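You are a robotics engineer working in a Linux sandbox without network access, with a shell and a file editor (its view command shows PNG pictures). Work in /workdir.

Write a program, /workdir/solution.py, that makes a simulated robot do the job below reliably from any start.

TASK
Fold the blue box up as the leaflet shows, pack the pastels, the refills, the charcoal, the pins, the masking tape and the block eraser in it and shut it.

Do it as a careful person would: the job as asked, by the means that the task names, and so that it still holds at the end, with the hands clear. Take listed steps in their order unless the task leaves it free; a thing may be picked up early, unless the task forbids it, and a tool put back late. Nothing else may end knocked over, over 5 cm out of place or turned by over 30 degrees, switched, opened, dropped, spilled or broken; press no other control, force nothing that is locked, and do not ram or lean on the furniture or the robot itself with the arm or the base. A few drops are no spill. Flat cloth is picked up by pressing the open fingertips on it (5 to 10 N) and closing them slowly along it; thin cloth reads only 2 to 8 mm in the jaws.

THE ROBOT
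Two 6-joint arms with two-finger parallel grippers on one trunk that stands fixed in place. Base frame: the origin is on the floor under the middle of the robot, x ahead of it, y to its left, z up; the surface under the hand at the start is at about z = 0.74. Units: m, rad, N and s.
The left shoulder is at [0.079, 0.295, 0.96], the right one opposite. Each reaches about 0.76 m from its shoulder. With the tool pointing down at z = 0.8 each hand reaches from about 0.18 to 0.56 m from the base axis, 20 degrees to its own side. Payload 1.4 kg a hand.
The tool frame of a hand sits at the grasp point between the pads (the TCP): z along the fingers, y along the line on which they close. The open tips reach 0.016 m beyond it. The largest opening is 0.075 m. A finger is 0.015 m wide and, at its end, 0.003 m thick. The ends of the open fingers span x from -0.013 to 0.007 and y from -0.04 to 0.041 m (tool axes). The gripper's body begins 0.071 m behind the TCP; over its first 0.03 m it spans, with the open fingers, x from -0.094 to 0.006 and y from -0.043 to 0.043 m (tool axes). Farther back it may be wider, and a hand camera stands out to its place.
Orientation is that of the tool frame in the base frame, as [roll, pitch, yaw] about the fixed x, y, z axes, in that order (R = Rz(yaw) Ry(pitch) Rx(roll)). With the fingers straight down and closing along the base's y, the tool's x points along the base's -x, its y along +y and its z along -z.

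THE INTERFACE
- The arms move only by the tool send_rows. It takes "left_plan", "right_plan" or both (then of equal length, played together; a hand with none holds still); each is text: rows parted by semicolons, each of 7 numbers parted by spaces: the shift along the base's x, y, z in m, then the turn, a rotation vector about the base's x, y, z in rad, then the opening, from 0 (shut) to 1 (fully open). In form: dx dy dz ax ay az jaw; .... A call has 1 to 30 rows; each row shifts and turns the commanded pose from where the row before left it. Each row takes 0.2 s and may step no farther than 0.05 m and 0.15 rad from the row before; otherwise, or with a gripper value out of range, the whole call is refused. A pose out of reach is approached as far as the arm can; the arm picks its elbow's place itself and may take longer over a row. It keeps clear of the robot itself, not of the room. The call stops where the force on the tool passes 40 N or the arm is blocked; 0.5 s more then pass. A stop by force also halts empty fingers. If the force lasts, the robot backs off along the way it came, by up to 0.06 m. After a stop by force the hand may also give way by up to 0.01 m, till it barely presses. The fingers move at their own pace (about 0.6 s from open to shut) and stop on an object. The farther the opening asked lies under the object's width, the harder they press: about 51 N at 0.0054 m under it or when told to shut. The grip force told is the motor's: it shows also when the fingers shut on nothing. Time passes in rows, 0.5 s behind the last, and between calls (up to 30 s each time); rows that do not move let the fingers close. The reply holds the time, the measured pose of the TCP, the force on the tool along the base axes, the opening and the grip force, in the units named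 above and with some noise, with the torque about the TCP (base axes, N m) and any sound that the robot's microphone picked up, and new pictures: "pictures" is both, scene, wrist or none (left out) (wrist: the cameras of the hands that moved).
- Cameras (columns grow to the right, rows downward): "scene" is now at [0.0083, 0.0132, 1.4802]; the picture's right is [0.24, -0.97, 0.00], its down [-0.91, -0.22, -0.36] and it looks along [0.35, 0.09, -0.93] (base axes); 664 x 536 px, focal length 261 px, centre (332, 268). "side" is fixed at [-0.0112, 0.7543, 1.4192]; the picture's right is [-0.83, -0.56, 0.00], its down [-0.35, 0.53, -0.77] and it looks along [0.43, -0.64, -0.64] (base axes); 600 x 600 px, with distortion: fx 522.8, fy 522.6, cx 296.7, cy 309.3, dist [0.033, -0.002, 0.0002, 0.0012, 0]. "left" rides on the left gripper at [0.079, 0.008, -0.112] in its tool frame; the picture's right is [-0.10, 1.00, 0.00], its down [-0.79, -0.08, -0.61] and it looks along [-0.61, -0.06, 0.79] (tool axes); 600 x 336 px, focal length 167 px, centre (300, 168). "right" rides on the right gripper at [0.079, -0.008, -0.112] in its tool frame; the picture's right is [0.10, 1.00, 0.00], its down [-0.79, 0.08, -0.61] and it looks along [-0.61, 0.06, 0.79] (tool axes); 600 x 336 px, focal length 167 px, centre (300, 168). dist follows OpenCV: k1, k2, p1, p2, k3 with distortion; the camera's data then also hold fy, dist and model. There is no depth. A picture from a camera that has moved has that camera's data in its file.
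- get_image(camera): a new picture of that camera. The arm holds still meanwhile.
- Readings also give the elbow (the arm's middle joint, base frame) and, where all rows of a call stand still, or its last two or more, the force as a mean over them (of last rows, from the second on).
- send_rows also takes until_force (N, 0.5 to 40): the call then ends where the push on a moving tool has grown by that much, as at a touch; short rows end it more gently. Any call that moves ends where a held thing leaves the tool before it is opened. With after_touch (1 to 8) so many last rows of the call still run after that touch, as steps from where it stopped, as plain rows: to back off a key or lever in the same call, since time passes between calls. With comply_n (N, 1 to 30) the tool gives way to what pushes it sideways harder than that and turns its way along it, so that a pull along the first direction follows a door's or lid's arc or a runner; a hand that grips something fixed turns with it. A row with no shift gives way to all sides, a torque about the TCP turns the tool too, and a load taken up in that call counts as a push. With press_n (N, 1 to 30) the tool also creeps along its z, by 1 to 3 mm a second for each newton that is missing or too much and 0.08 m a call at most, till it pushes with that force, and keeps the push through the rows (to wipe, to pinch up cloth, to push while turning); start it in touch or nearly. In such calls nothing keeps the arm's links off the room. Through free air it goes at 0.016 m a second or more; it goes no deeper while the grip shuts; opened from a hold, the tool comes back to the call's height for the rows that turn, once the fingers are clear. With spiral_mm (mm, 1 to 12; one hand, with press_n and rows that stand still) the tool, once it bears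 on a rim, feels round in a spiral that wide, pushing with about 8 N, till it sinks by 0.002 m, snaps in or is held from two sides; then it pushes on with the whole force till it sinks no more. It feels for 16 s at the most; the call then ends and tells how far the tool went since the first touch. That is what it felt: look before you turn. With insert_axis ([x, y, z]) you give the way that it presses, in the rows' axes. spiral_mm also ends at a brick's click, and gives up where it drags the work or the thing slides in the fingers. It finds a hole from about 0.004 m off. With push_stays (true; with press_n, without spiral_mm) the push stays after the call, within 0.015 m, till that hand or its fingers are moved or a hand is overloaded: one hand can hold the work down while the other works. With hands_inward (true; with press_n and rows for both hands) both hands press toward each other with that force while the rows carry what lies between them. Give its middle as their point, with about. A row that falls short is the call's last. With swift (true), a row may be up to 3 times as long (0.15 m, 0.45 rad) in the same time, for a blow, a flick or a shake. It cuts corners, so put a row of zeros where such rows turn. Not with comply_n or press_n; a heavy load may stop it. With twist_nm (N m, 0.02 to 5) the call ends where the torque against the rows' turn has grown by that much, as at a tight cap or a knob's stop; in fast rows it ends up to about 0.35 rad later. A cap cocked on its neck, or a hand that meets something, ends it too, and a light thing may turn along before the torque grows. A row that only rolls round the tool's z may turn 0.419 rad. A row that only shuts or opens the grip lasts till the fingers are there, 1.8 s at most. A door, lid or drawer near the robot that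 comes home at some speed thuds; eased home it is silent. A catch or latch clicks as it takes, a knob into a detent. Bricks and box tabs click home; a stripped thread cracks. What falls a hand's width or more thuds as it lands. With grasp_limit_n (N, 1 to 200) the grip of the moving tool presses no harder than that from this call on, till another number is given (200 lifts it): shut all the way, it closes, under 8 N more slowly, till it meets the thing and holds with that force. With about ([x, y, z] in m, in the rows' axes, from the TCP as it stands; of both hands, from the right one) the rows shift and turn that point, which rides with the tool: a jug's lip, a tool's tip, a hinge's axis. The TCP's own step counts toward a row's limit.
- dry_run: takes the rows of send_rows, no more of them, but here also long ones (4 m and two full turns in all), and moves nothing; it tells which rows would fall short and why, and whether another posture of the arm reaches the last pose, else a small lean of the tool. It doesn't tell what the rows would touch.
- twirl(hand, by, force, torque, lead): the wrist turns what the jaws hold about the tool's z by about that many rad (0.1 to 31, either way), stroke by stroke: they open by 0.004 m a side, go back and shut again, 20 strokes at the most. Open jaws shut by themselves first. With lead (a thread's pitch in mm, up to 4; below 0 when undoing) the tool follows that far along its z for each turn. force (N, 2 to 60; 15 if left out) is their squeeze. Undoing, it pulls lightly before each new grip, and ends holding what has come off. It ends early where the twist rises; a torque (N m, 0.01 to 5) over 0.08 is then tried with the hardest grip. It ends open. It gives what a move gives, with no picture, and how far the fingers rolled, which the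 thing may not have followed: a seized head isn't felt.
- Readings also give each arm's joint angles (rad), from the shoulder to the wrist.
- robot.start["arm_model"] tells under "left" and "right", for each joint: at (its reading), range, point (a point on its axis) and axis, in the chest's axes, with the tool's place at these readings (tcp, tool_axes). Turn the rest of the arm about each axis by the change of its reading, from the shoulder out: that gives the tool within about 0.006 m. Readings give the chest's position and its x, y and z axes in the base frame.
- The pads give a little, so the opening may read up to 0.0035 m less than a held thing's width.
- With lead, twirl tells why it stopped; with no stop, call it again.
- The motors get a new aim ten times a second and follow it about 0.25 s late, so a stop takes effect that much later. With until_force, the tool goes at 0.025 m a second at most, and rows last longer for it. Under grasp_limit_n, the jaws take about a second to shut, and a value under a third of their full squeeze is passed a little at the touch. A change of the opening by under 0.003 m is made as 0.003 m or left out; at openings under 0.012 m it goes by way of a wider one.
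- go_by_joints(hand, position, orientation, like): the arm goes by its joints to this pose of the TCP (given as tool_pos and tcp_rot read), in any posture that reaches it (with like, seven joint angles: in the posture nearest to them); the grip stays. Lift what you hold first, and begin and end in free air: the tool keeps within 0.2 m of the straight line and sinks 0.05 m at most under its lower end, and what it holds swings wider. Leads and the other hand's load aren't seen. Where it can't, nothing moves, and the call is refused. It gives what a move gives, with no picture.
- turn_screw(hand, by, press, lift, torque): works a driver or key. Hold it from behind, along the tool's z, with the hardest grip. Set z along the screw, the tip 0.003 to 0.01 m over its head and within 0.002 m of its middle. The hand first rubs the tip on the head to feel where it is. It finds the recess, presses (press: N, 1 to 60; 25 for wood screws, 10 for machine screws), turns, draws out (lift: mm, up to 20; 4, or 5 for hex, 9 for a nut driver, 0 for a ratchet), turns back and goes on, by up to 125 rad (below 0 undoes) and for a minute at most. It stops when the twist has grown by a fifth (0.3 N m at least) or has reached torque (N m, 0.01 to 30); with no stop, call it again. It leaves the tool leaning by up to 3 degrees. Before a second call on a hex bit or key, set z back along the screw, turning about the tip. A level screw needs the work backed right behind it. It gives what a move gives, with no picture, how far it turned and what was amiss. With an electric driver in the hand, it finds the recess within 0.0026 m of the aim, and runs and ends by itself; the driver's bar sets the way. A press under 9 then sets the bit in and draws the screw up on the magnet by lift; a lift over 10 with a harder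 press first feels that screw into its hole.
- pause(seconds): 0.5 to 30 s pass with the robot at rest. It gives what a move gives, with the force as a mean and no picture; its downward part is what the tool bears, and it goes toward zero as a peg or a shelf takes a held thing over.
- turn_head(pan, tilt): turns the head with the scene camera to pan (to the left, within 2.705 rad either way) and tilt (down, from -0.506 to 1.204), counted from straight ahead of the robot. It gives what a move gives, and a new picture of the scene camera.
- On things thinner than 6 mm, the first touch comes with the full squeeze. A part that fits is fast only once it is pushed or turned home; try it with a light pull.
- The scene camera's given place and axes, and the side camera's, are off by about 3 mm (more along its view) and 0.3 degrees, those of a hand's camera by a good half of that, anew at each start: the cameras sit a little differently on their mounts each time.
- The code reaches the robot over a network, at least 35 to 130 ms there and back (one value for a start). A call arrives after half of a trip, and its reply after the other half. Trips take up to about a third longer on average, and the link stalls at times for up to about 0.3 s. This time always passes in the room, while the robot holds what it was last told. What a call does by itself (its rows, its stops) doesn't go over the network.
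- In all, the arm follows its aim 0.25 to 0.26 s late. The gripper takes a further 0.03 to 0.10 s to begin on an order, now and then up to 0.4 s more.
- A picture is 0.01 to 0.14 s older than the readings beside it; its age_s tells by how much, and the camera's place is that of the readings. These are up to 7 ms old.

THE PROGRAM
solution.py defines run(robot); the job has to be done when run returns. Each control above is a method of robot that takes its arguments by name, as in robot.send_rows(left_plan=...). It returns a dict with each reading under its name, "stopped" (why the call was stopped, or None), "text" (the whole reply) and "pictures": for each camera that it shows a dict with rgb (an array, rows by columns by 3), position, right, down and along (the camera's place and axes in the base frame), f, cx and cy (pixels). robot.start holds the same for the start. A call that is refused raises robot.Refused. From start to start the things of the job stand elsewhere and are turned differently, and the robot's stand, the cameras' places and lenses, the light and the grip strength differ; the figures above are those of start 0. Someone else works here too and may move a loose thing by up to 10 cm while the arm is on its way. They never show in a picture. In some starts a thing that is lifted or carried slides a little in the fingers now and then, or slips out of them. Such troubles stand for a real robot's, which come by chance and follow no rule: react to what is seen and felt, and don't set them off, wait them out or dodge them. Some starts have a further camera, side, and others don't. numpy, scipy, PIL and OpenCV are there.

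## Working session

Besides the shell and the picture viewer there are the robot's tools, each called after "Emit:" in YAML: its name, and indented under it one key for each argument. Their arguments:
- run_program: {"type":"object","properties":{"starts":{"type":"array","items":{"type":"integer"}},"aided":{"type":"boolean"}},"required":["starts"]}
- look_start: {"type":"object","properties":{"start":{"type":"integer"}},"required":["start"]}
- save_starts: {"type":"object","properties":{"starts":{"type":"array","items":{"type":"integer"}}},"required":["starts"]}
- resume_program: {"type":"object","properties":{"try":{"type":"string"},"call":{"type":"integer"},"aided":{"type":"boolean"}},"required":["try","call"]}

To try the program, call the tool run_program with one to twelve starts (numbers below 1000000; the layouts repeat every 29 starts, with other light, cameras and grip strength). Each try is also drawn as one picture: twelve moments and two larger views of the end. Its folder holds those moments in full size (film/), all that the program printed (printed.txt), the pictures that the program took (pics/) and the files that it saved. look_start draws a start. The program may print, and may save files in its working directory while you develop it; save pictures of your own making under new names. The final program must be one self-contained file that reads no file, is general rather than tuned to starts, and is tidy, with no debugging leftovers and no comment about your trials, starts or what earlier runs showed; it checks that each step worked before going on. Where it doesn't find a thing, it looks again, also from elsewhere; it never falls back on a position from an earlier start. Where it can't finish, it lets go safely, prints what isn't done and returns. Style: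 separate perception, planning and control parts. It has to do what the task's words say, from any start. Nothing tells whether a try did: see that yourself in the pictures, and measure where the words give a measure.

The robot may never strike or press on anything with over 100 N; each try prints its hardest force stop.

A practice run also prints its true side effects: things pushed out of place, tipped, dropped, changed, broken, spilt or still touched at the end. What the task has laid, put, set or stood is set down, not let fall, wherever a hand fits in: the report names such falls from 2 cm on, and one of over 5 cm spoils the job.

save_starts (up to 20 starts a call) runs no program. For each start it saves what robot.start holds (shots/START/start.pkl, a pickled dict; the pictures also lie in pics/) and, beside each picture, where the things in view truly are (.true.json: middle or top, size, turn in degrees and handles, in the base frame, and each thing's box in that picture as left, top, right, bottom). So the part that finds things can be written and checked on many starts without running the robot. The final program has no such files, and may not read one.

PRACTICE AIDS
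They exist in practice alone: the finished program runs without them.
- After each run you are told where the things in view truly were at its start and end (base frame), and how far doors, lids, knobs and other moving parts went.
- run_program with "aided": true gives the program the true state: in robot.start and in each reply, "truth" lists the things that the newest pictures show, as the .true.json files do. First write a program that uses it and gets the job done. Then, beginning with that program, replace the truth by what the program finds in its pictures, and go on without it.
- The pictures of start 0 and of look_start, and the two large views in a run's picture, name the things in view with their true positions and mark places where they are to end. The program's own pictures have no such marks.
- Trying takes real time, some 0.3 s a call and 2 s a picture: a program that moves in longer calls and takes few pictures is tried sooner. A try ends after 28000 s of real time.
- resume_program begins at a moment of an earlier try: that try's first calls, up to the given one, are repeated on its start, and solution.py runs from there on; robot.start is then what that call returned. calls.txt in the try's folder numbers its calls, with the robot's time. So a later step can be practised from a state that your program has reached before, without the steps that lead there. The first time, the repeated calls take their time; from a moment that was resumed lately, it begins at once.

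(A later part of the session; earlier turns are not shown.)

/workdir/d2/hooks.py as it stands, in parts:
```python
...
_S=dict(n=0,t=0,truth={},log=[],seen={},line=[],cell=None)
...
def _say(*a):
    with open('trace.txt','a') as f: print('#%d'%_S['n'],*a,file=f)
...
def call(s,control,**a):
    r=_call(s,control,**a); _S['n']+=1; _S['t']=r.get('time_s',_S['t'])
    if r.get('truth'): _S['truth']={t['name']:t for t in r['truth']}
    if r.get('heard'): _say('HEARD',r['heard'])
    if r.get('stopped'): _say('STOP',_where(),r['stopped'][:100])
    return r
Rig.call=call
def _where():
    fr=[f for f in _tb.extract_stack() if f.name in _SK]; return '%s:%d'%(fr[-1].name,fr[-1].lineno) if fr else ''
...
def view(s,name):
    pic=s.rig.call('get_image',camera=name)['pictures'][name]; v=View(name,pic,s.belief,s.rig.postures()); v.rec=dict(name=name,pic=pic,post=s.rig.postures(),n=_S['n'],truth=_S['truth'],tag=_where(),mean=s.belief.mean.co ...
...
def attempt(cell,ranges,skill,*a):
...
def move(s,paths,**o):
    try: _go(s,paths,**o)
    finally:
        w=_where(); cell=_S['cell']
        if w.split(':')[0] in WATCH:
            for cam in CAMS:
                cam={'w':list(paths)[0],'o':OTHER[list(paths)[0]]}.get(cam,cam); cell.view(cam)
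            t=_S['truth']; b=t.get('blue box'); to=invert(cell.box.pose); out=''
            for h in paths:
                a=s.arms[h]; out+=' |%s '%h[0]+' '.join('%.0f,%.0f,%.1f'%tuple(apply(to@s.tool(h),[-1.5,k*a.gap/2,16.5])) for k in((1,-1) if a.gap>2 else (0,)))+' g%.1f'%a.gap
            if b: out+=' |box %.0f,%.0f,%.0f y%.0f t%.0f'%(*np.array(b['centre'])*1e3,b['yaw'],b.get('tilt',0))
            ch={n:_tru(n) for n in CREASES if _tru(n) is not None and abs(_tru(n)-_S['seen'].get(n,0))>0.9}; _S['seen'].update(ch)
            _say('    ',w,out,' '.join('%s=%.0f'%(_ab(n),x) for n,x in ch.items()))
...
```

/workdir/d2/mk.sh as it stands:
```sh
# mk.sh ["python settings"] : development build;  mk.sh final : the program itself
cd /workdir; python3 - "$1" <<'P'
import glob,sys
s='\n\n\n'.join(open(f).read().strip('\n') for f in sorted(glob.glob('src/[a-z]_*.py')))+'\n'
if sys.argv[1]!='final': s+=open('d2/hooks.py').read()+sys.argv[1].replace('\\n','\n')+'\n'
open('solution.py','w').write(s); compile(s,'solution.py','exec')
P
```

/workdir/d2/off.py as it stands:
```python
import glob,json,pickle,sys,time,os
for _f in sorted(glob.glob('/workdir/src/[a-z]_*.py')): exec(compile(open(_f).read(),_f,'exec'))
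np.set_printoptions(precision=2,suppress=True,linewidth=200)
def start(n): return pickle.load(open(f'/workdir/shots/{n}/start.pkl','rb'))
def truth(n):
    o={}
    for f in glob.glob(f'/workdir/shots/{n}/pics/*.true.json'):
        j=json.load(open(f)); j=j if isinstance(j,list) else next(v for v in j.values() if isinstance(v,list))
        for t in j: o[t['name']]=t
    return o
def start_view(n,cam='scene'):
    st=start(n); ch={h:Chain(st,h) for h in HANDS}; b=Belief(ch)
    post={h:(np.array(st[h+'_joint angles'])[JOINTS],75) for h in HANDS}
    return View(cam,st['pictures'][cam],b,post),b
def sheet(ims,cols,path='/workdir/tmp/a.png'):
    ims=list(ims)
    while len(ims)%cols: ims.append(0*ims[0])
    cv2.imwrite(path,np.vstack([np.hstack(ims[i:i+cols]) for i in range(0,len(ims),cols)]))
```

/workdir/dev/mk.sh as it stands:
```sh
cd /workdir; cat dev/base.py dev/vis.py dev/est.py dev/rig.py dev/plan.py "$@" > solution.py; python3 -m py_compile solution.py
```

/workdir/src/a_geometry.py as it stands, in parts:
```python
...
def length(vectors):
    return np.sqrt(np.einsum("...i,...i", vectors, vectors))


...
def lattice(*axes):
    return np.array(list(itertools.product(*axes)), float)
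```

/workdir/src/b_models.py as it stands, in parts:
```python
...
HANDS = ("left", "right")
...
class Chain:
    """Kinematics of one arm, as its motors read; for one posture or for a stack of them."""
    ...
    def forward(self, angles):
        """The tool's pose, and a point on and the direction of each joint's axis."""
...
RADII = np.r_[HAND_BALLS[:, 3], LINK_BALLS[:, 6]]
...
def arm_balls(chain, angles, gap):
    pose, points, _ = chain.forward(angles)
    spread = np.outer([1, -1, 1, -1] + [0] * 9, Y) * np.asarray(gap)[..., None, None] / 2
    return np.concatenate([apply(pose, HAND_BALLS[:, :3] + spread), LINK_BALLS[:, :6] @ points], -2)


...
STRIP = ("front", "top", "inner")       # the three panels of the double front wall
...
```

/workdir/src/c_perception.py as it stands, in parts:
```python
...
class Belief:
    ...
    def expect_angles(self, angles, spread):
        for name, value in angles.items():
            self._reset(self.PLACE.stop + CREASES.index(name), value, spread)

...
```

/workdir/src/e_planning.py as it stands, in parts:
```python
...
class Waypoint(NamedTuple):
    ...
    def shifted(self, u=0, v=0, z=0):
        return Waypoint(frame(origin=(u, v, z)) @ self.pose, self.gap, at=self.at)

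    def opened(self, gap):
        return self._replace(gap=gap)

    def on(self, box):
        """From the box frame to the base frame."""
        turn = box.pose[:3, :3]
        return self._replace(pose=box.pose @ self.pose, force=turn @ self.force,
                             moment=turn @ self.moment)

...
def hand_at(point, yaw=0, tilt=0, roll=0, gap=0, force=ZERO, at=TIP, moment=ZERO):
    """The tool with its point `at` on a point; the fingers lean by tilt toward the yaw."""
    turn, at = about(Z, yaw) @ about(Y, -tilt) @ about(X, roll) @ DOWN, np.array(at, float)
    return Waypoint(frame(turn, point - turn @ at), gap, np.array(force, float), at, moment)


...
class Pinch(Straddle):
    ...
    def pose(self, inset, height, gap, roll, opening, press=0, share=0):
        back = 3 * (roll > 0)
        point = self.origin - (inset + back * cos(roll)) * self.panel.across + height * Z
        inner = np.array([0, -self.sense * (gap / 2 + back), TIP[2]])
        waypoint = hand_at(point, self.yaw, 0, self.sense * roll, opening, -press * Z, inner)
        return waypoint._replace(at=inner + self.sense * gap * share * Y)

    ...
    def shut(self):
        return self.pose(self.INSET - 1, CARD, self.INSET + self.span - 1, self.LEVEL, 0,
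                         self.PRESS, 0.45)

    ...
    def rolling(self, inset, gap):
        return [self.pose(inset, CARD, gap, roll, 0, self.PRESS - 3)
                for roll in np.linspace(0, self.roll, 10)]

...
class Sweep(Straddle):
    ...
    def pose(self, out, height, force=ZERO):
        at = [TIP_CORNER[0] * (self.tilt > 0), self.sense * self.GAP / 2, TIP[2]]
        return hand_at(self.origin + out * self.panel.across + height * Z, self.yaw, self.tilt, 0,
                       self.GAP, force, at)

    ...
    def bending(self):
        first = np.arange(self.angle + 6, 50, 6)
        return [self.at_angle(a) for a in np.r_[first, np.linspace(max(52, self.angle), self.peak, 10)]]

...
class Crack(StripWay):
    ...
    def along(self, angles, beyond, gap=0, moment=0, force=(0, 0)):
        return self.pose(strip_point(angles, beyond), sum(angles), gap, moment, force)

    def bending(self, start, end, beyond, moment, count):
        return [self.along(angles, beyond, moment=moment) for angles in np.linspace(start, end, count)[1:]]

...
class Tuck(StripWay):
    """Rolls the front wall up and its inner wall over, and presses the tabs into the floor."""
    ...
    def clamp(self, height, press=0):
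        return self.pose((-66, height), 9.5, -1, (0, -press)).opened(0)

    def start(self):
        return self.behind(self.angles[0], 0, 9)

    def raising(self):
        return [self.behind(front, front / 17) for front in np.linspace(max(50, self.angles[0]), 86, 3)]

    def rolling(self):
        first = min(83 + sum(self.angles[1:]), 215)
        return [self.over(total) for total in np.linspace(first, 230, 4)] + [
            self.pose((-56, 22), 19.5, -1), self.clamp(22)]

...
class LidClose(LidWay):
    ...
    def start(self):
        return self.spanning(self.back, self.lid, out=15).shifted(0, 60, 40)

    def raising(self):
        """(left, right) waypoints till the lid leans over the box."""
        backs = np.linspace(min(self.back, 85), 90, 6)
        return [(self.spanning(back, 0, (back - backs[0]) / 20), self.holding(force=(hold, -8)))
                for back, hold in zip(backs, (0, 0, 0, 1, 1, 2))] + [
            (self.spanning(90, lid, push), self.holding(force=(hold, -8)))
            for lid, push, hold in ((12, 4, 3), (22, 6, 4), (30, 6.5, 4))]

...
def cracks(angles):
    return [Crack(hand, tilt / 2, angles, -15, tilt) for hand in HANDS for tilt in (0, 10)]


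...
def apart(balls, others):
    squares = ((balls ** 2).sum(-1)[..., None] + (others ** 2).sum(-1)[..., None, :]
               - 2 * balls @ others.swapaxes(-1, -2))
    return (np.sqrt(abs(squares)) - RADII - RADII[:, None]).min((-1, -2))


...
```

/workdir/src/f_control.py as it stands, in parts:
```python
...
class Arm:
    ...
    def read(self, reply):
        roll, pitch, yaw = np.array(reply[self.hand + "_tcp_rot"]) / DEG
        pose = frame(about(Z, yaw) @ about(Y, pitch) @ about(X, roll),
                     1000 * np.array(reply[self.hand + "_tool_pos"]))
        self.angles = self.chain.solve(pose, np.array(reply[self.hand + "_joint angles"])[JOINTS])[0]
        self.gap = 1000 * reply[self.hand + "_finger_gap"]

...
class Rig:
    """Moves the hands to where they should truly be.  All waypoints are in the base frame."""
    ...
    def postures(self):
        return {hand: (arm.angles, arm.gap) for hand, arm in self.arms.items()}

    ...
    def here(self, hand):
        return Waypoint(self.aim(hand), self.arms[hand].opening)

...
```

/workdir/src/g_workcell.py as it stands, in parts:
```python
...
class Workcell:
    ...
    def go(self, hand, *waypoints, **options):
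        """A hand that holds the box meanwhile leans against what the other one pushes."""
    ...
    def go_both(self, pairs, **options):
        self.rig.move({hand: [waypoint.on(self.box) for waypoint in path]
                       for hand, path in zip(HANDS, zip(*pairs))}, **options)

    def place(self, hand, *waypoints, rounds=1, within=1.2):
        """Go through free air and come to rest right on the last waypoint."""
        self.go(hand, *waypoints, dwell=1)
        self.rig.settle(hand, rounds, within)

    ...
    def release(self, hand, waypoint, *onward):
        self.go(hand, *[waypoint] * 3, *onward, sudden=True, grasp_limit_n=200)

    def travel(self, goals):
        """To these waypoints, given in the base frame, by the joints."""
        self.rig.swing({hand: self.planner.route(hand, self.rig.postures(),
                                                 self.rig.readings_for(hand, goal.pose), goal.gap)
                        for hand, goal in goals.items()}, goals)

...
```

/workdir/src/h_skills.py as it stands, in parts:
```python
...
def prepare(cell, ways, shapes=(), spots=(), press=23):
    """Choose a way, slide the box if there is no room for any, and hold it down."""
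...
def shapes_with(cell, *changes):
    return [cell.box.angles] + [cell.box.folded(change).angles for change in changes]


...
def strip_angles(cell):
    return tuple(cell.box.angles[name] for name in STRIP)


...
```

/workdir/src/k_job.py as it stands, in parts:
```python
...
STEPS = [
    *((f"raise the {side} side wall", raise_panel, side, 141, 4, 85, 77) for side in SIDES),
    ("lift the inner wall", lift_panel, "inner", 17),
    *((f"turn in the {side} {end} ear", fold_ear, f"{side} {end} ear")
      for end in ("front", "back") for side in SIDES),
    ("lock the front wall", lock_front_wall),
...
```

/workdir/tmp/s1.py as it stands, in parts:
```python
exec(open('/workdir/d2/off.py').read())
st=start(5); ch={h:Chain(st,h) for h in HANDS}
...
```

```bash
cd /workdir; cat > tmp/x1.py <<'E'
AID=True; UNTIL=7; RESUME=('061_start5',221); WATCH=('crack_strip','tuck_strip'); CAMS=('side',)
def crack_strip(cell):
    way = prepare(cell, cracks(strip_angles(cell)), shapes_with(cell), lattice((0, -40, 40), (35, 50, 100)))
    hand, approach = way.hand, way.approach()
    cell.approach(hand, approach[0])
    cell.place(hand, approach[1])
    cell.go(hand, *approach[2:], step=12)
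    cell.go(hand, way.along((70, 2, 20), 14, 20), way.along((62, 2, 20), 12, 14), dwell=1)
    cell.shut(hand, way.along((62, 2, 20), 12), 200)
    cell.go(hand, *way.bending((62, 2, 20), (22, 10, 116), 12, 250, 12), dwell=15)
    cell.go(hand, *way.bending((22, 10, 116), (38, 2, 66), 12, 0, 5))
    cell.release(hand, *(way.along((38, 2, 66), beyond, 25).opened(37) for beyond in (12, 65)))
    cell.belief.expect_angles(dict(zip(STRIP, (38, 0, 62))), 8)
def tucks(angles): return [Tuck('right',0,angles,50,0)]
def tuck_strip(cell):
    shapes = shapes_with(cell, *(dict(zip(STRIP, (90, angle, angle))) for angle in (45, 90)))
    way = prepare(cell, tucks(strip_angles(cell)), shapes, lattice((0, -40, 40), (35, 50)))
    hand = way.hand
    cell.approach(hand, way.start().shifted(0, -25, 45))
    cell.place(hand, way.start().shifted(0, -14, 12))
    cell.go(hand, way.start(), dwell=1)
    cell.go(hand, *way.raising(), step=12)
    cell.go(hand, *way.rolling(), step=12, dwell=4)
    cell.shut(hand, way.clamp(24), 15)
    h=cell.holds.pop('left'); here=cell.rig.here('left'); cell.rig.move({'left':[here]*2+[here.shifted(z=8),here.shifted(z=75)]})
    P=lambda z,f=0: hand_at([-62,-69,z],-85,10,40,0,-f*Z)
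    cell.place('left',P(75),P(60))
    cell.go('left',P(53,10),step=3,dwell=1)
    cell.go('left',P(52,20),step=3,dwell=1)
    cell.go('left',P(51,28),step=3,dwell=1)
    cell.go('left',P(50,34),step=3,dwell=1)
    cell.go_both([(P(50,32),way.clamp(21,15)),(P(50,32),way.clamp(18,26))],step=2,dwell=2)
    cell.go('left',P(55),P(80))
    cell.release(hand, way.clamp(18).opened(37), way.clamp(86).opened(37))
    cell.belief.expect_angles(dict(zip(STRIP, (89.5, 81, 98))), 8)
def lock_front_wall(cell):
    ranges = dict(zip(STRIP, [(0, 90, 15), (0, 90, 30), (10, 100, 18)]))
    attempt(cell, ranges, crack_strip); attempt(cell, ranges, tuck_strip); return True
STEPS[7]=('lock',lock_front_wall)
E
python3 - <<'E'
s=open('/workdir/d2/hooks.py').read()
s=s.replace("""_S['t']=r.get('time_s',_S['t'])""","""_S['t']=r.get('time_s',_S['t']); _S['F']={h:r[h+'_ft_force'] for h in HANDS} if 'left_ft_force' in r else _S.get('F')""")
s=s.replace("""+' g%.1f'%a.gap""","""+' g%.1f'%a.gap+' F%.0f,%.0f,%.0f'%tuple(F[h])""").replace("w=_where(); cell=_S['cell']","w=_where(); cell=_S['cell']; F=_S['F']")
open('/workdir/d2/hooks.py','w').write(s)
E
bash d2/mk.sh "$(cat tmp/x1.py)"
```

```text
(no output)
```

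Emit:
resume_program:
  try: "061_start5"
  call: 221
  aided: true

```text
start 5: the program ran to its end; ended at 509 s after 10 calls; force stops 1, the hardest at 40 N; side effects: postbox back is still touched; picture: runs/062_start5/film.png
truly, at the start (base frame, m): blue box middle [0.441, -0.107, 0.741], turned 6.0 degrees; pastels middle [0.598, 0.316, 0.753], turned 93.0 degrees; blue box inside top [0.441, -0.105, 0.743], turned 6.0 degrees; refills middle [0.484, -0.518, 0.753], turned 32.0 degrees; charcoal middle [0.513, 0.318, 0.753], turned 83.0 degrees; pins middle [0.444, -0.443, 0.753], turned 22.0 degrees; masking tape middle [0.428, 0.32, 0.754], turned 92.0 degrees; block eraser middle [0.404, -0.368, 0.753], turned 31.0 degrees; cork pad middle [0.444, -0.443, 0.742], turned 28.0 degrees; felt pad middle [0.513, 0.318, 0.742], turned 89.0 degrees; square button middle [0.58, -0.585, 0.748], turned -90.0 degrees; rocker button middle [0.58, -0.53, 0.748], turned -90.0 degrees; blue box lid flap middle [0.413, 0.17, 0.741], turned to 0.0 degrees (shut 90.0, open 0.0); handset back shell middle [0.553, -0.74, 0.75], turned -90.0 degrees; big round button middle [0.63, -0.585, 0.748], turned -90.0 degrees; square button middle [0.63, -0.53, 0.748], turned -90.0 degrees
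truly, at the end (base frame, m): blue box middle [0.366, -0.066, 0.741], turned 1.0 degrees; pastels middle [0.598, 0.316, 0.753], turned 93.0 degrees; blue box inside top [0.365, -0.064, 0.743], turned 1.0 degrees; refills middle [0.484, -0.518, 0.753], turned 32.0 degrees; charcoal middle [0.513, 0.318, 0.753], turned 83.0 degrees; pins middle [0.444, -0.443, 0.753], turned 22.0 degrees; masking tape middle [0.428, 0.32, 0.754], turned 92.0 degrees; block eraser middle [0.404, -0.368, 0.753], turned 31.0 degrees; blue box inner wall middle [0.368, -0.215, 0.751], turned to 22.8 degrees (shut 90.0, open 0.0); blue box left back ear middle [0.289, 0.007, 0.77], turned to 83.5 degrees (shut 90.0, open 0.0); blue box back wall middle [0.364, 0.032, 0.741], turned to -0.0 degrees (shut 90.0, open 0.0); blue box wall top middle [0.368, -0.19, 0.742], turned to 0.6 degrees (shut 90.0, open 0.0); blue box front wall middle [0.367, -0.163, 0.742], turned to 0.2 degrees (shut 90.0, open 0.0); blue box lid middle [0.362, 0.125, 0.742], turned to 0.5 degrees (shut 90.0, open 0.0); blue box left lid wing middle [0.252, 0.126, 0.742], turned to 0.2 degrees (shut 90.0, open 0.0); blue box left front ear middle [0.294, -0.141, 0.77], turned to 83.8 degrees (shut 90.0, open 0.0)
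truly, parts that move: blue box lid flap turns from 90 (shut) to 0 (open) degrees: 0 at the start, 0 to 0.1 on the way, 0.1 at the end; blue box left front ear turns from 90 (shut) to 0 (open) degrees: -0 at the start, -2.9 to 145.3 on the way, 83.8 at the end; blue box inner wall turns from 90 (shut) to 0 (open) degrees: 0 at the start, 0 to 53 on the way, 22.8 at the end; blue box wall top turns from 90 (shut) to 0 (open) degrees: -0 at the start, -1 to 10 on the way, 0.6 at the end; blue box front wall turns from 90 (shut) to 0 (open) degrees: -0 at the start, -0.3 to 0.7 on the way, 0.2 at the end; blue box lid turns from 90 (shut) to 0 (open) degrees: 0 at the start, 0 to 0.5 on the way, 0.5 at the end; blue box back wall turns from 90 (shut) to 0 (open) degrees: -0 at the start, -0.9 to 0.2 on the way, -0 at the end; blue box left lid wing turns from 90 (shut) to 0 (open) degrees: 0 at the start, 0 to 0.2 on the way, 0.2 at the end
[list(paths)[0]]}.get(cam,cam); cell.view(cam)
                                                                     ~~~~~~~~~^^^^^
  File "solution.py", line 2303, in view
    pic=s.rig.call('get_image',camera=name)['pictures'][name]; v=View(name,pic,s.belief,s.rig.postures()); v.rec=dict(name=name,pic=pic,post=s.rig.postures(),n=_S['n'],truth=_S['truth'],tag=_where(),mean=s.belief.mean.copy()); _S['log'].append(v.rec); return v
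                                                                 ~~~~^^^^^^^^^^^^^^^^^^^^^^^^^^^^^^^^^^^^
  File "solution.py", line 500, in __init__
    self.link, self.noise, pivot = belief.camera_link(name, postures.get(name, [None])[0])
                                   ~~~~~~~~~~~~~~~~~~^^^^^^^^^^^^^^^^^^^^^^^^^^^^^^^^^^^^^
  File "solution.py", line 427, in camera_link
    link[:, self.PARTS[name]] = np.eye(6)
            ~~~~~~~~~~^^^^^^
KeyError: 'side'

| 7@221 t=509 cpu=1
```

```bash
cd /workdir; python3 - <<'E'
s=open('/workdir/d2/hooks.py').read()
s=s.replace(""".get(cam,cam); cell.view(cam)""",""".get(cam,cam); _S['log'].append(dict(name=cam,pic=s.call('get_image',camera=cam)['pictures'][cam],n=_S['n'],truth=_S['truth'],tag=w,watch=1))""")
open('/workdir/d2/hooks.py','w').write(s)
E
bash d2/mk.sh "$(cat tmp/x1.py)"
```

```text
(no output)
```

Emit:
resume_program:
  try: "061_start5"
  call: 221
  aided: true

```text
start 5: the program ran to its end; ended at 602 s after 63 calls; force stops 0; side effects: none; picture: runs/063_start5/film.png
truly, at the start (base frame, m): blue box middle [0.441, -0.107, 0.741], turned 6.0 degrees; pastels middle [0.598, 0.316, 0.753], turned 93.0 degrees; blue box inside top [0.441, -0.105, 0.743], turned 6.0 degrees; refills middle [0.484, -0.518, 0.753], turned 32.0 degrees; charcoal middle [0.513, 0.318, 0.753], turned 83.0 degrees; pins middle [0.444, -0.443, 0.753], turned 22.0 degrees; masking tape middle [0.428, 0.32, 0.754], turned 92.0 degrees; block eraser middle [0.404, -0.368, 0.753], turned 31.0 degrees; cork pad middle [0.444, -0.443, 0.742], turned 28.0 degrees; felt pad middle [0.513, 0.318, 0.742], turned 89.0 degrees; square button middle [0.58, -0.585, 0.748], turned -90.0 degrees; rocker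 button middle [0.58, -0.53, 0.748], turned -90.0 degrees; blue box lid flap middle [0.413, 0.17, 0.741], turned to 0.0 degrees (shut 90.0, open 0.0); handset back shell middle [0.553, -0.74, 0.75], turned -90.0 degrees; big round button middle [0.63, -0.585, 0.748], turned -90.0 degrees; square button middle [0.63, -0.53, 0.748], turned -90.0 degrees
truly, at the end (base frame, m): blue box middle [0.371, -0.067, 0.742], turned 2.0 degrees; pastels middle [0.598, 0.316, 0.753], turned 93.0 degrees; blue box inside top [0.371, -0.066, 0.743], turned 2.0 degrees; refills middle [0.484, -0.518, 0.753], turned 32.0 degrees; charcoal middle [0.513, 0.318, 0.753], turned 83.0 degrees; pins middle [0.444, -0.443, 0.753], turned 22.0 degrees; masking tape middle [0.428, 0.32, 0.754], turned 92.0 degrees; block eraser middle [0.404, -0.368, 0.753], turned 31.0 degrees; cork pad middle [0.444, -0.443, 0.742], turned 28.0 degrees; blue box lid flap middle [0.362, 0.211, 0.742], turned to 0.1 degrees (shut 90.0, open 0.0); blue box wall top middle [0.375, -0.171, 0.782], turned to 23.9 degrees (shut 90.0, open 0.0); blue box inner wall middle [0.374, -0.152, 0.797], turned to 73.2 degrees (shut 90.0, open 0.0); blue box left front ear middle [0.301, -0.143, 0.77], turned to 83.9 degrees (shut 90.0, open 0.0); felt pad middle [0.513, 0.318, 0.742], turned 89.0 degrees; blue box front wall middle [0.374, -0.156, 0.76], turned to 51.7 degrees (shut 90.0, open 0.0); blue box left lid wing middle [0.255, 0.122, 0.742], turned to 0.2 degrees (shut 90.0, open 0.0)
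truly, parts that move: blue box lid flap turns from 90 (shut) to 0 (open) degrees: 0 at the start, 0 to 0.1 on the way, 0.1 at the end; blue box right back ear turns from 90 (shut) to 0 (open) degrees: 81.8 at the start, 81.5 to 81.8 on the way, 81.5 at the end; blue box right side turns from 90 (shut) to 0 (open) degrees: 78.2 at the start, 75.9 to 87.6 on the way, 78.3 at the end; blue box back wall turns from 90 (shut) to 0 (open) degrees: -0.2 at the start, -0.2 to 4.5 on the way, 0 at the end; blue box left back ear turns from 90 (shut) to 0 (open) degrees: 83.5 at the start, 83.2 to 83.5 on the way, 83.2 at the end; blue box right lid wing turns from 90 (shut) to 0 (open) degrees: 0.3 at the start, 0.3 to 0.3 on the way, 0.3 at the end; blue box right front ear turns from 90 (shut) to 0 (open) degrees: 82.1 at the start, 82.1 to 89.9 on the way, 82.3 at the end; blue box lid turns from 90 (shut) to 0 (open) degrees: 0.2 at the start, -0.1 to 0.8 on the way, -0.1 at the end
| 7@221 cr:30/39,55/1,16/62 [Trouble left hand out of reach, approached as far as the arm can] tu:53,10/24,85/73 | END@283 t=602 cpu=5
```

```bash
cd /workdir; cut -c1-230 runs/063_start5/trace.txt | sed 's/  */ /g'
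```

```text
#221 STEP 7 lock
#221 Crack room 16 hand=right offset=-15 tilt=10 hold -40,100 
#224 see prepare:2018 l 190/205 box 364,-65,2 (err -0.7,1.2,0.6) 
#229 see crack_strip:2380 r 112/119 box 365,-67,1 (err 0.3,-1.7,0.1) 
#231 crack_strip:2381 |r -10,-156,28.9 -10,-173,10.7 g24.9 F-0,-1,4 |l -41,114,-0.5 -50,103,-0.6 g14.8 F-5,5,27 |box 365,-65,741 y1 t0 inn=23 nfe=84 nbe=84
#233 crack_strip:2381 |r -5,-156,28.8 -5,-173,10.7 g24.9 F-3,0,3 |box 365,-65,741 y1 t0 
#235 crack_strip:2382 |r -10,-49,62.7 -9,-73,70.3 g25.2 F-3,-6,2 |l -40,113,0.2 -49,102,0.2 g14.8 F-6,6,28 |box 366,-65,747 y1 t5 fro=82 top=3 inn=26 bac=4 nfe=87 ffe=87
#237 crack_strip:2383 |r -13,-92,62.1 -13,-106,60.9 g14.3 F4,1,-2 |l -40,115,-0.9 -50,103,-0.9 g14.8 F-12,9,35 |box 366,-66,745 y1 t3 fro=52 bac=2 nfe=84
#239 crack_strip:2384 |r -12,-103,61.5 g2.0 F4,2,-0 |l -40,115,-0.9 -49,103,-0.9 g14.8 F-10,7,33 |box 366,-66,744 y1 t2 fro=58 top=1 inn=24
#241 crack_strip:2385 |r -11,-114,32.7 -11,-115,34.5 g2.2 F-3,-2,3 |l -39,114,-1.0 -49,103,-1.0 g14.8 F-7,5,27 |box 367,-66,741 y1 t0 fro=28 top=10 inn=110 bac=-0 ffe=82
#243 crack_strip:2386 |r -12,-115,46.4 -12,-117,47.0 g2.2 F3,3,0 |l -39,113,-0.8 -48,102,-0.8 g14.8 F-6,4,25 |box 367,-67,743 y1 t1 fro=37 top=2 inn=66 bac=1
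#245 crack_strip:2387 |r -10,-67,90.3 -10,-103,100.4 g37.0 F2,1,-2 |l -39,113,-0.7 -48,102,-0.7 g14.8 F-8,5,26 |box 367,-67,741 y1 t0 fro=39 inn=62 bac=-0
#250 see measure:1941 r 302/328 box 371,-68,1 (err 1.6,0.6,0.2) fro=30/39 top=55/1 inn=16/62 s0.93 s0.95 s0.92
#250 => @221 crack_strip () box 371,-68,1 (err 1.6,0.6,0.2) fro=30/39 top=55/1 inn=16/62
#250 Tuck room 20 hand=right offset=50 tilt=0 hold 0,50 
#253 see prepare:2018 l 177/181 box 370,-70,1 (err 1.2,-0.9,0.4) 
#258 see tuck_strip:2394 r 114/116 box 370,-69,1 (err 1.4,-0.1,0.1) 
#260 tuck_strip:2395 |r 50,-69,79.9 50,-125,29.7 g75.0 F0,-0,2 |l 0,66,-2.2 10,55,-2.5 g14.8 F-0,0,25 |box 369,-69,741 y1 t0 top=1 nea=78 far=77 fbe=82
#262 tuck_strip:2395 |r 50,-70,80.9 49,-126,31.1 g75.0 F3,1,-3 |box 369,-69,741 y1 t0 
#264 tuck_strip:2396 |r 52,-57,67.6 52,-112,17.4 g75.0 F-1,-0,4 |l 0,66,-2.2 10,55,-2.5 g14.8 F0,0,24 |box 369,-69,741 y1 t0 
#266 tuck_strip:2397 |r 49,-19,83.9 50,-74,33.4 g75.0 F5,-5,-2 |l -0,65,-1.8 9,53,-2.0 g14.6 F1,2,25 |box 369,-69,741 y1 t0 fro=87 ffe=89
#268 tuck_strip:2398 |r 51,-61,28.9 52,-73,28.8 g12.6 F6,2,14 |l -1,69,-3.3 9,58,-3.8 g14.6 F-0,0,27 |box 370,-68,741 y2 t0 fro=90 top=38 inn=125 nfe=90 far=87 ffe=90
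#270 tuck_strip:2399 |r 51,-61,29.3 51,-73,29.3 g12.0 F-4,-2,7 |l -1,69,-3.3 9,58,-3.8 g14.6 F-0,1,27 |box 370,-68,741 y2 t0 top=42 inn=124
#272 tuck_strip:2400 |l 5,60,76.5 15,49,76.5 g14.8 F0,-0,-2 |box 370,-68,741 y2 t0 
#274 tuck_strip:2402 |l -5,53,77.7 3,41,77.3 g14.8 F-6,7,1 |box 370,-68,741 y2 t0 top=44
#274 TROUBLE Trouble left hand out of reach, approached as far as the arm can
#283 see measure:1941 r 156/163 box 372,-67,2 (err 0.7,-0.2,0.2) fro=53/52 top=10/24 inn=85/73 s0.96 s0.96 s0.92
#283 => @250 tuck_strip () box 372,-67,2 (err 0.7,-0.2,0.2) fro=53/52 top=10/24 inn=85/73
```

```bash
cd /workdir; ls runs/063_start5; grep -n "" runs/063_start5/calls.txt | sed -n '270,276p' | cut -c1-900; grep -n "reach" runs/061_start5/calls.txt | cut -c1-300 | head
```

```text
calls.txt
film
film.png
log.pkl
pics
printed.txt
solution.py
states.pkl
trace.txt
270:270 572.0 s get_image
271:271 574.1 s send_rows
272:272 574.2 s get_image
273:273 575.4 s send_rows
274:274 575.5 s get_image
275:275 577.2 s send_rows
276:276 578.9 s send_rows
```

```bash
cd /workdir; python3 - <<'E'
s=open('/workdir/d2/hooks.py').read()
s=s.replace("""    return r
Rig.call=call""","""    if any('out of reach' in k for k in r): _say('SHORT',_where(),[(k,r[k]) for k in r if 'out of reach' in k],len(str(a.get('left_plan') or a.get('right_plan')).split(';')),'rows',r['text'][:260].replace('\\n',' / '))
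    return r
Rig.call=call""")
open('/workdir/d2/hooks.py','w').write(s)
E
sed -i "s/RESUME=('061_start5',221)/RESUME=('063_start5',250)/; s/attempt(cell, ranges, crack_strip); attempt/attempt/" tmp/x1.py
cat >> tmp/x1.py <<'E'
E
bash d2/mk.sh "$(cat tmp/x1.py)"
```

```text
(no output)
```

Emit:
resume_program:
  try: "063_start5"
  call: 250
  aided: true

```text
start 5: the program ran to its end; ended at 612 s after 36 calls; force stops 0; side effects: none; picture: runs/064_start5/film.png
truly, at the start (base frame, m): blue box middle [0.441, -0.107, 0.741], turned 6.0 degrees; pastels middle [0.598, 0.316, 0.753], turned 93.0 degrees; blue box inside top [0.441, -0.105, 0.743], turned 6.0 degrees; refills middle [0.484, -0.518, 0.753], turned 32.0 degrees; charcoal middle [0.513, 0.318, 0.753], turned 83.0 degrees; pins middle [0.444, -0.443, 0.753], turned 22.0 degrees; masking tape middle [0.428, 0.32, 0.754], turned 92.0 degrees; block eraser middle [0.404, -0.368, 0.753], turned 31.0 degrees; cork pad middle [0.444, -0.443, 0.742], turned 28.0 degrees; felt pad middle [0.513, 0.318, 0.742], turned 89.0 degrees; square button middle [0.58, -0.585, 0.748], turned -90.0 degrees; rocker button middle [0.58, -0.53, 0.748], turned -90.0 degrees; blue box lid flap middle [0.413, 0.17, 0.741], turned to 0.0 degrees (shut 90.0, open 0.0); handset back shell middle [0.553, -0.74, 0.75], turned -90.0 degrees; big round button middle [0.63, -0.585, 0.748], turned -90.0 degrees; square button middle [0.63, -0.53, 0.748], turned -90.0 degrees
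truly, at the end (base frame, m): blue box middle [0.37, -0.064, 0.742], turned 2.0 degrees; pastels middle [0.598, 0.316, 0.753], turned 93.0 degrees; blue box inside top [0.37, -0.063, 0.743], turned 2.0 degrees; refills middle [0.484, -0.518, 0.753], turned 32.0 degrees; charcoal middle [0.513, 0.318, 0.753], turned 83.0 degrees; pins middle [0.444, -0.443, 0.753], turned 22.0 degrees; masking tape middle [0.428, 0.32, 0.754], turned 92.0 degrees; block eraser middle [0.404, -0.368, 0.753], turned 31.0 degrees; cork pad middle [0.444, -0.443, 0.742], turned 28.0 degrees; blue box lid flap middle [0.362, 0.214, 0.742], turned to 0.1 degrees (shut 90.0, open 0.0); blue box wall top middle [0.372, -0.158, 0.788], turned to 1.5 degrees (shut 90.0, open 0.0); felt pad middle [0.513, 0.318, 0.742], turned 89.0 degrees; blue box left front ear middle [0.29, -0.134, 0.776], turned to 96.4 degrees (shut 90.0, open 0.0); blue box inner wall middle [0.372, -0.137, 0.799], turned to 90.8 degrees (shut 90.0, open 0.0); blue box front wall middle [0.372, -0.148, 0.763], turned to 67.1 degrees (shut 90.0, open 0.0); blue box left lid wing middle [0.255, 0.126, 0.742], turned to 0.2 degrees (shut 90.0, open 0.0)
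truly, parts that move: blue box lid flap turns from 90 (shut) to 0 (open) degrees: 0 at the start, 0 to 0.1 on the way, 0.1 at the end; blue box right back ear turns from 90 (shut) to 0 (open) degrees: 81.8 at the start, 80 to 81.8 on the way, 80.2 at the end; blue box right side turns from 90 (shut) to 0 (open) degrees: 78.2 at the start, 53.9 to 78.2 on the way, 62.4 at the end; blue box back wall turns from 90 (shut) to 0 (open) degrees: -0.2 at the start, -0.2 to 4.5 on the way, -0 at the end; blue box left back ear turns from 90 (shut) to 0 (open) degrees: 83.5 at the start, 83.2 to 83.5 on the way, 83.2 at the end; blue box right lid wing turns from 90 (shut) to 0 (open) degrees: 0.3 at the start, 0.3 to 0.3 on the way, 0.3 at the end; blue box right front ear turns from 90 (shut) to 0 (open) degrees: 82.1 at the start, 82.1 to 163.4 on the way, 96.9 at the end; blue box lid turns from 90 (shut) to 0 (open) degrees: 0.2 at the start, -0.2 to 0.8 on the way, -0.2 at the end
| 7@250 [Trouble left hand out of reach, approached as far as the arm can] tu:66,42/2,49/91 | END@285 t=612 cpu=5
```

```bash
cd /workdir; cut -c1-600 runs/064_start5/trace.txt | sed 's/  */ /g' | tail -8
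```

```text
#273 SHORT tuck_strip:2403 [('left hand out of reach, approached as far as the arm can', 'row 2 (row 2: the arm would meet the other arm; short by 0.004 m and 0.052 rad)')] 22 rows time_s: 573.6 / left_tool_pos: [0.3675, -0.0198, 0.8358] / left_tcp_rot: [3.1, 0.016, -2.594] / left_ft_force: [-6.5, 6.5, 1.0] / left_wrist_torque: [-0.08, -0.01, 0.09] / left_finger_gap: 0.0148 / left_grip_force: 0.0 / left_joint angles: [0.721, 0.85, 0.0, 1.192, 1.136, 1
#274 tuck_strip:2403 |l -4,52,77.4 4,39,77.0 g14.8 F-6,6,1 |box 369,-69,741 y1 t0 
#274 TROUBLE Trouble left hand out of reach, approached as far as the arm can
#275 SHORT let_go:1893 [('left hand out of reach, approached as far as the arm can', 'row 4 (row 4: the arm would meet the other arm; short by 0.015 m and 0.017 rad)')] 7 rows time_s: 575.3 / left_tool_pos: [0.3671, -0.0158, 0.8394] / left_tcp_rot: [3.084, 0.017, -2.599] / left_ft_force: [-1.5, 0.4, -2.1] / left_wrist_torque: [-0.07, -0.01, -0.01] / left_finger_gap: 0.0328 / left_grip_force: 0.1 / left_joint angles: [0.717, 0.848, 0.0, 1.182, 1.1
#276 SHORT let_go:1893 [('left hand out of reach, approached as far as the arm can', 'row 4 (row 4: the arm would meet the other arm; short by 0.005 m and 0.0 rad)')] 7 rows time_s: 577.0 / left_tool_pos: [0.3655, -0.0146, 0.8551] / left_tcp_rot: [3.072, 0.014, -2.601] / left_ft_force: [-4.3, 3.2, -0.5] / left_wrist_torque: [0.08, 0.11, -0.08] / left_finger_gap: 0.051 / left_grip_force: 0.0 / left_joint angles: [0.717, 0.84, 0.0, 1.134, 1.229, 
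#282 see measure:1941 r 252/284 box 369,-65,2 (err -0.6,-0.9,-0.3) fro=66/67 top=66/2 inn=86/91 !nfe=83/96 !far=72/62 !ffe=83/97 s0.98 s0.96 s0.12
#285 see measure:1941 r+l 406/450 box 368,-65,2 (err -2.1,-1.1,-0.1) fro=66/67 top=42/2 inn=49/91 !nfe=84/96 !ffe=83/97 s0.86 s0.88 s0.74
#285 => @250 tuck_strip () box 368,-65,2 (err -2.1,-1.1,-0.1) fro=66/67 top=42/2 inn=49/91 !nfe=84/96 !ffe=83/97
```

```bash
cd /workdir; python3 - <<'E'
s=open('/workdir/tmp/x1.py').read()
s=s.replace("""cell.rig.move({'left':[here]*2+[here.shifted(z=8),here.shifted(z=75)]})""","""cell.rig.move({'left':[here]*2+[here.shifted(z=8),here.shifted(*(-60*here.pose[:3,2]+15*Z))]})
    cell.shut(hand, way.clamp(24), 40); cell.shut(hand, way.clamp(24), 14)""")
s=s.replace("""hand_at([-62,-69,z],-85,10,40,0,-f*Z)""","""hand_at([-75,-69,z],-85,10,35,0,-f*Z)
    cell.travel({'left':P(75).shifted(-50,130,20).on(cell.box)}); cell.travel({'left':P(75).on(cell.box)})""")
s=s.replace("cell.place('left',P(75),P(60))","cell.place('left',P(60))")
open('/workdir/tmp/x1.py','w').write(s)
s=open('/workdir/d2/hooks.py').read()
s=s.replace(""",'rows',r['text'][:260].replace('\\n',' / '))""",""",'rows; apart %.0f'%apart(*(arm_balls(s.belief.chains[h],*s.postures()[h]) for h in HANDS)),[s.arms[h].angles.round(3).tolist() for h in HANDS])""")
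open('/workdir/d2/hooks.py','w').write(s)
E
bash d2/mk.sh "$(cat tmp/x1.py)"
```

```text
(no output)
```

Emit:
resume_program:
  try: "063_start5"
  call: 250
  aided: true

```text
start 5: the program ran to its end; ended at 633 s after 55 calls; force stops 1, the hardest at 47 N; side effects: none; picture: runs/065_start5/film.png
truly, at the start (base frame, m): blue box middle [0.441, -0.107, 0.741], turned 6.0 degrees; pastels middle [0.598, 0.316, 0.753], turned 93.0 degrees; blue box inside top [0.441, -0.105, 0.743], turned 6.0 degrees; refills middle [0.484, -0.518, 0.753], turned 32.0 degrees; charcoal middle [0.513, 0.318, 0.753], turned 83.0 degrees; pins middle [0.444, -0.443, 0.753], turned 22.0 degrees; masking tape middle [0.428, 0.32, 0.754], turned 92.0 degrees; block eraser middle [0.404, -0.368, 0.753], turned 31.0 degrees; cork pad middle [0.444, -0.443, 0.742], turned 28.0 degrees; felt pad middle [0.513, 0.318, 0.742], turned 89.0 degrees; square button middle [0.58, -0.585, 0.748], turned -90.0 degrees; rocker button middle [0.58, -0.53, 0.748], turned -90.0 degrees; blue box lid flap middle [0.413, 0.17, 0.741], turned to 0.0 degrees (shut 90.0, open 0.0); handset back shell middle [0.553, -0.74, 0.75], turned -90.0 degrees; big round button middle [0.63, -0.585, 0.748], turned -90.0 degrees; square button middle [0.63, -0.53, 0.748], turned -90.0 degrees
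truly, at the end (base frame, m): blue box middle [0.37, -0.054, 0.742], turned 2.0 degrees; pastels middle [0.598, 0.316, 0.753], turned 93.0 degrees; blue box inside top [0.37, -0.053, 0.743], turned 2.0 degrees; refills middle [0.484, -0.518, 0.753], turned 32.0 degrees; charcoal middle [0.513, 0.318, 0.753], turned 83.0 degrees; pins middle [0.444, -0.443, 0.753], turned 22.0 degrees; masking tape middle [0.428, 0.32, 0.754], turned 92.0 degrees; block eraser middle [0.404, -0.368, 0.753], turned 31.0 degrees; cork pad middle [0.444, -0.443, 0.742], turned 28.0 degrees; blue box lid flap middle [0.36, 0.224, 0.742], turned to 0.1 degrees (shut 90.0, open 0.0); felt pad middle [0.513, 0.318, 0.742], turned 89.0 degrees; blue box wall top middle [0.374, -0.147, 0.789], turned to 1.8 degrees (shut 90.0, open 0.0); blue box left front ear middle [0.257, -0.128, 0.774], turned to 92.0 degrees (shut 90.0, open 0.0); blue box inner wall middle [0.373, -0.125, 0.798], turned to 94.4 degrees (shut 90.0, open 0.0); blue box left lid wing middle [0.253, 0.135, 0.742], turned to 0.2 degrees (shut 90.0, open 0.0); blue box front wall middle [0.373, -0.137, 0.764], turned to 68.7 degrees (shut 90.0, open 0.0)
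truly, parts that move: blue box lid flap turns from 90 (shut) to 0 (open) degrees: 0 at the start, 0 to 0.1 on the way, 0.1 at the end; blue box inner wall turns from 90 (shut) to 0 (open) degrees: 61.5 at the start, 61.4 to 148 on the way, 94.4 at the end; blue box wall top turns from 90 (shut) to 0 (open) degrees: 1.3 at the start, -8 to 1.9 on the way, 1.8 at the end; blue box front wall turns from 90 (shut) to 0 (open) degrees: 39.1 at the start, 39 to 116.6 on the way, 68.7 at the end; blue box right front ear turns from 90 (shut) to 0 (open) degrees: 82.2 at the start, 82.1 to 165 on the way, 108.3 at the end; blue box left front ear turns from 90 (shut) to 0 (open) degrees: 83.8 at the start, 83.8 to 172 on the way, 92 at the end; blue box right side turns from 90 (shut) to 0 (open) degrees: 76.9 at the start, 52 to 76.9 on the way, 61.8 at the end; blue box left side turns from 90 (shut) to 0 (open) degrees: 78 at the start, -0.1 to 78 on the way, 7.9 at the end
| 7@250 [Trouble stopped in row 4 (right hand): the force on the tool passed ] tu:69,-0,95 | END@304 t=633 cpu=5
```

```bash
cd /workdir; cut -c1-260 runs/065_start5/trace.txt | sed 's/  */ /g' | tail -n +6
```

```text
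#262 tuck_strip:2396 |r 50,-70,80.4 49,-126,30.4 g75.0 F1,-0,-4 |box 369,-69,741 y1 t0 
#264 tuck_strip:2397 |r 52,-56,68.6 52,-112,18.4 g75.0 F-3,0,3 |l 1,65,-2.4 10,54,-2.6 g14.6 F0,-0,24 |box 369,-69,741 y1 t0 
#266 tuck_strip:2398 |r 50,-19,84.8 51,-74,34.5 g75.0 F6,-5,-3 |l 0,63,-1.6 10,52,-1.8 g14.6 F-2,3,24 |box 369,-69,741 y1 t0 fro=88 ffe=89
#268 tuck_strip:2399 |r 50,-53,37.9 50,-58,37.7 g4.5 F3,4,26 |l 0,65,-3.0 10,54,-3.2 g14.6 F-1,1,25 |box 369,-69,741 y1 t0 fro=117 top=-8 inn=148 nea=52 far=52 ffe=165 fbe=81
#270 tuck_strip:2400 |r 50,-53,38.9 50,-58,38.6 g5.0 F4,3,20 |l 0,65,-3.0 10,54,-3.2 g14.6 F-1,0,25 |box 369,-69,741 y1 t0 top=-7 inn=147
#272 tuck_strip:2401 |l 5,56,78.2 14,45,78.4 g14.8 F-1,-0,-2 |box 369,-69,741 y1 t0 
#274 tuck_strip:2402 |r 51,-52,39.8 51,-57,39.5 g5.0 F-2,2,20 |box 369,-69,741 y1 t0 
#276 tuck_strip:2402 |r 50,-53,39.3 50,-58,39.0 g5.0 F2,4,20 |box 369,-69,741 y1 t0 top=-6
#280 tuck_strip:2405 |l -76,-70,60.0 g0.0 F-1,1,2 |box 369,-69,741 y1 t0 inn=146 nfe=165
#282 tuck_strip:2405 |l -75,-68,60.4 g0.0 F-1,-2,-1 |box 369,-69,741 y1 t0 
#284 tuck_strip:2406 |l -87,-70,35.3 g0.0 F0,0,2 |box 369,-69,741 y1 t0 
#286 tuck_strip:2407 |l -102,-74,18.7 g0.0 F-0,1,3 |box 369,-69,741 y1 t0 
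#288 tuck_strip:2408 |l -109,-72,10.2 g0.0 F0,2,6 |box 369,-69,741 y1 t0 nea=20 nfe=172
#290 tuck_strip:2409 |l -115,-72,3.9 g0.0 F1,-1,9 |box 369,-69,741 y1 t0 nea=-0
#291 STOP tuck_strip:2410 stopped in row 4 (right hand): the force on the tool passed its limit at 47 N (the readings are from
#292 tuck_strip:2410 |l -112,-73,6.2 g0.0 F1,-3,2 |r 51,-51,40.5 51,-57,40.2 g5.3 F-4,-2,14 |box 369,-69,741 y1 t0 top=-5
#292 TROUBLE Trouble stopped in row 4 (right hand): the force on the tool passed its limit at 47 N (t
#293 SHORT let_go:1893 [('left hand out of reach, approached as far as the arm can', 'row 7 (row 7: the arm would meet the other arm; short by 0.022 m and 0.017 rad)')] 7 rows; apart 46 [[1.294, 0.831, 1.354, 0.736, 1.888, -0.146], [0.389, 0.807, 1.435, 0.894,
#294 SHORT let_go:1893 [('left hand out of reach, approached as far as the arm can', 'row 4 (row 4: the arm would meet the other arm; short by 0.019 m and 0.017 rad)')] 7 rows; apart 46 [[1.295, 0.819, 1.365, 0.745, 1.885, -0.148], [0.39, 0.807, 1.435, 0.895, 
#295 SHORT let_go:1893 [('left hand out of reach, approached as far as the arm can', 'row 4 (row 4: the arm would meet the other arm; short by 0.02 m and 0.017 rad)')] 7 rows; apart 46 [[1.295, 0.806, 1.378, 0.756, 1.887, -0.145], [0.39, 0.807, 1.435, 0.895, 1
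#296 SHORT let_go:1893 [('right hand out of reach, approached as far as the arm can', 'row 2 (row 2: the arm would meet the other arm; short by 0.01 m and 0.017 rad)')] 7 rows; apart 46 [[1.296, 0.806, 1.377, 0.759, 1.887, -0.144], [0.389, 0.8, 1.428, 0.899, 1
#301 see measure:1941 r 152/217 box 374,-59,3 (err 4.0,-5.2,0.7) fro=74/69 top=21/2 inn=113/94 !nea=78/8 !nfe=83/92 !far=73/62 !ffe=82/108 s1.00 s1.00 s0.12
#304 see measure:1941 r+l 405/475 box 373,-55,3 (err 2.6,-0.7,0.7) fro=69/69 top=-0/2 inn=95/94 !nea=77/8 !nfe=84/92 !far=69/62 !ffe=83/108 s0.97 s0.97 s0.95
#304 => @250 tuck_strip () box 373,-55,3 (err 2.6,-0.7,0.7) fro=69/69 top=-0/2 inn=95/94 !nea=77/8 !nfe=84/92 !far=69/62 !ffe=83/108
```

```bash
cd /workdir; export OMP_NUM_THREADS=1; cat > tmp/s2.py <<'E'
exec(open('/workdir/d2/off.py').read())
import ast
st=start(5); ch={h:Chain(st,h) for h in HANDS}
for l in open('/workdir/runs/065_start5/trace.txt'):
    if 'SHORT' in l:
        q=np.array(ast.literal_eval(l[l.index('[['):])); print(l[l.index('[('):][2:8],l[l.index('row'):][:80])
        B=[arm_balls(ch[h],a,30) for h,a in zip(HANDS,q)]
        d=length(B[0][:,None]-B[1])-RADII[:,None]-RADII; o=np.dstack(np.unravel_index(np.argsort(d,axis=None)[:3],d.shape))[0]
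        print([(int(i),int(j),round(d[i,j])) for i,j in o]); 
        for h,a in zip(HANDS,q): P,pts,_=ch[h].forward(a); print('  ',h,pts[2:].round().tolist(),P[:3,3].round())
E
python3 tmp/s2.py; python3 - <<'E'
import pickle,cv2,numpy as np
L=[r for r in pickle.load(open('/workdir/runs/065_start5/log.pkl','rb')) if r.get('watch')]
L2=[r for r in pickle.load(open('/workdir/runs/063_start5/log.pkl','rb')) if r.get('watch')]
print([r['n'] for r in L],[r['n'] for r in L2])
im=[r['pic']['rgb'][170:400,170:470,::-1] for r in L if r['n'] in(266,268)]+[r['pic']['rgb'][170:400,170:470,::-1] for r in L2 if r['n'] in(266,268)]
cv2.imwrite('/workdir/tmp/a.png',cv2.resize(np.vstack([np.hstack(im[:2]),np.hstack(im[2:])]),None,fx=1.7,fy=1.7,interpolation=cv2.INTER_CUBIC))
E
```

```text
'left  row 7 (row 7: the arm would meet the other arm; short by 0.022 m and 0.017 rad)'
[(14, 13, 46), (18, 13, 53), (14, 16, 72)]
   left [[119.0, 93.0, 1138.0], [183.0, -133.0, 1046.0], [198.0, -185.0, 982.0], [200.0, -152.0, 941.0]] [ 241. -124.  812.]
   right [[255.0, -220.0, 1143.0], [467.0, -133.0, 1037.0], [504.0, -118.0, 963.0], [466.0, -130.0, 928.0]] [ 419. -121.  798.]
'left  row 4 (row 4: the arm would meet the other arm; short by 0.019 m and 0.017 rad)'
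[(14, 13, 46), (18, 13, 53), (14, 16, 72)]
   left [[118.0, 95.0, 1140.0], [182.0, -131.0, 1048.0], [197.0, -183.0, 984.0], [199.0, -150.0, 943.0]] [ 239. -121.  814.]
   right [[255.0, -220.0, 1143.0], [467.0, -133.0, 1037.0], [504.0, -118.0, 963.0], [466.0, -130.0, 928.0]] [ 418. -121.  798.]
'left  row 4 (row 4: the arm would meet the other arm; short by 0.02 m and 0.017 rad)')
[(14, 13, 46), (18, 13, 52), (17, 13, 72)]
   left [[117.0, 97.0, 1143.0], [181.0, -129.0, 1051.0], [196.0, -180.0, 986.0], [198.0, -146.0, 945.0]] [ 238. -116.  817.]
   right [[255.0, -220.0, 1143.0], [467.0, -133.0, 1037.0], [504.0, -118.0, 963.0], [466.0, -130.0, 928.0]] [ 418. -121.  798.]
'right row 2 (row 2: the arm would meet the other arm; short by 0.01 m and 0.017 rad)')
[(14, 13, 47), (18, 13, 53), (17, 13, 73)]
   left [[117.0, 97.0, 1143.0], [181.0, -129.0, 1051.0], [195.0, -180.0, 986.0], [197.0, -146.0, 946.0]] [ 237. -116.  817.]
   right [[254.0, -221.0, 1144.0], [467.0, -133.0, 1042.0], [505.0, -118.0, 968.0], [467.0, -129.0, 933.0]] [ 420. -118.  803.]
[260, 262, 264, 266, 268, 270, 272, 274, 276, 280, 282, 284, 286, 288, 290, 292] [231, 233, 235, 237, 239, 241, 243, 245, 260, 262, 264, 266, 268, 270, 272, 274]
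```

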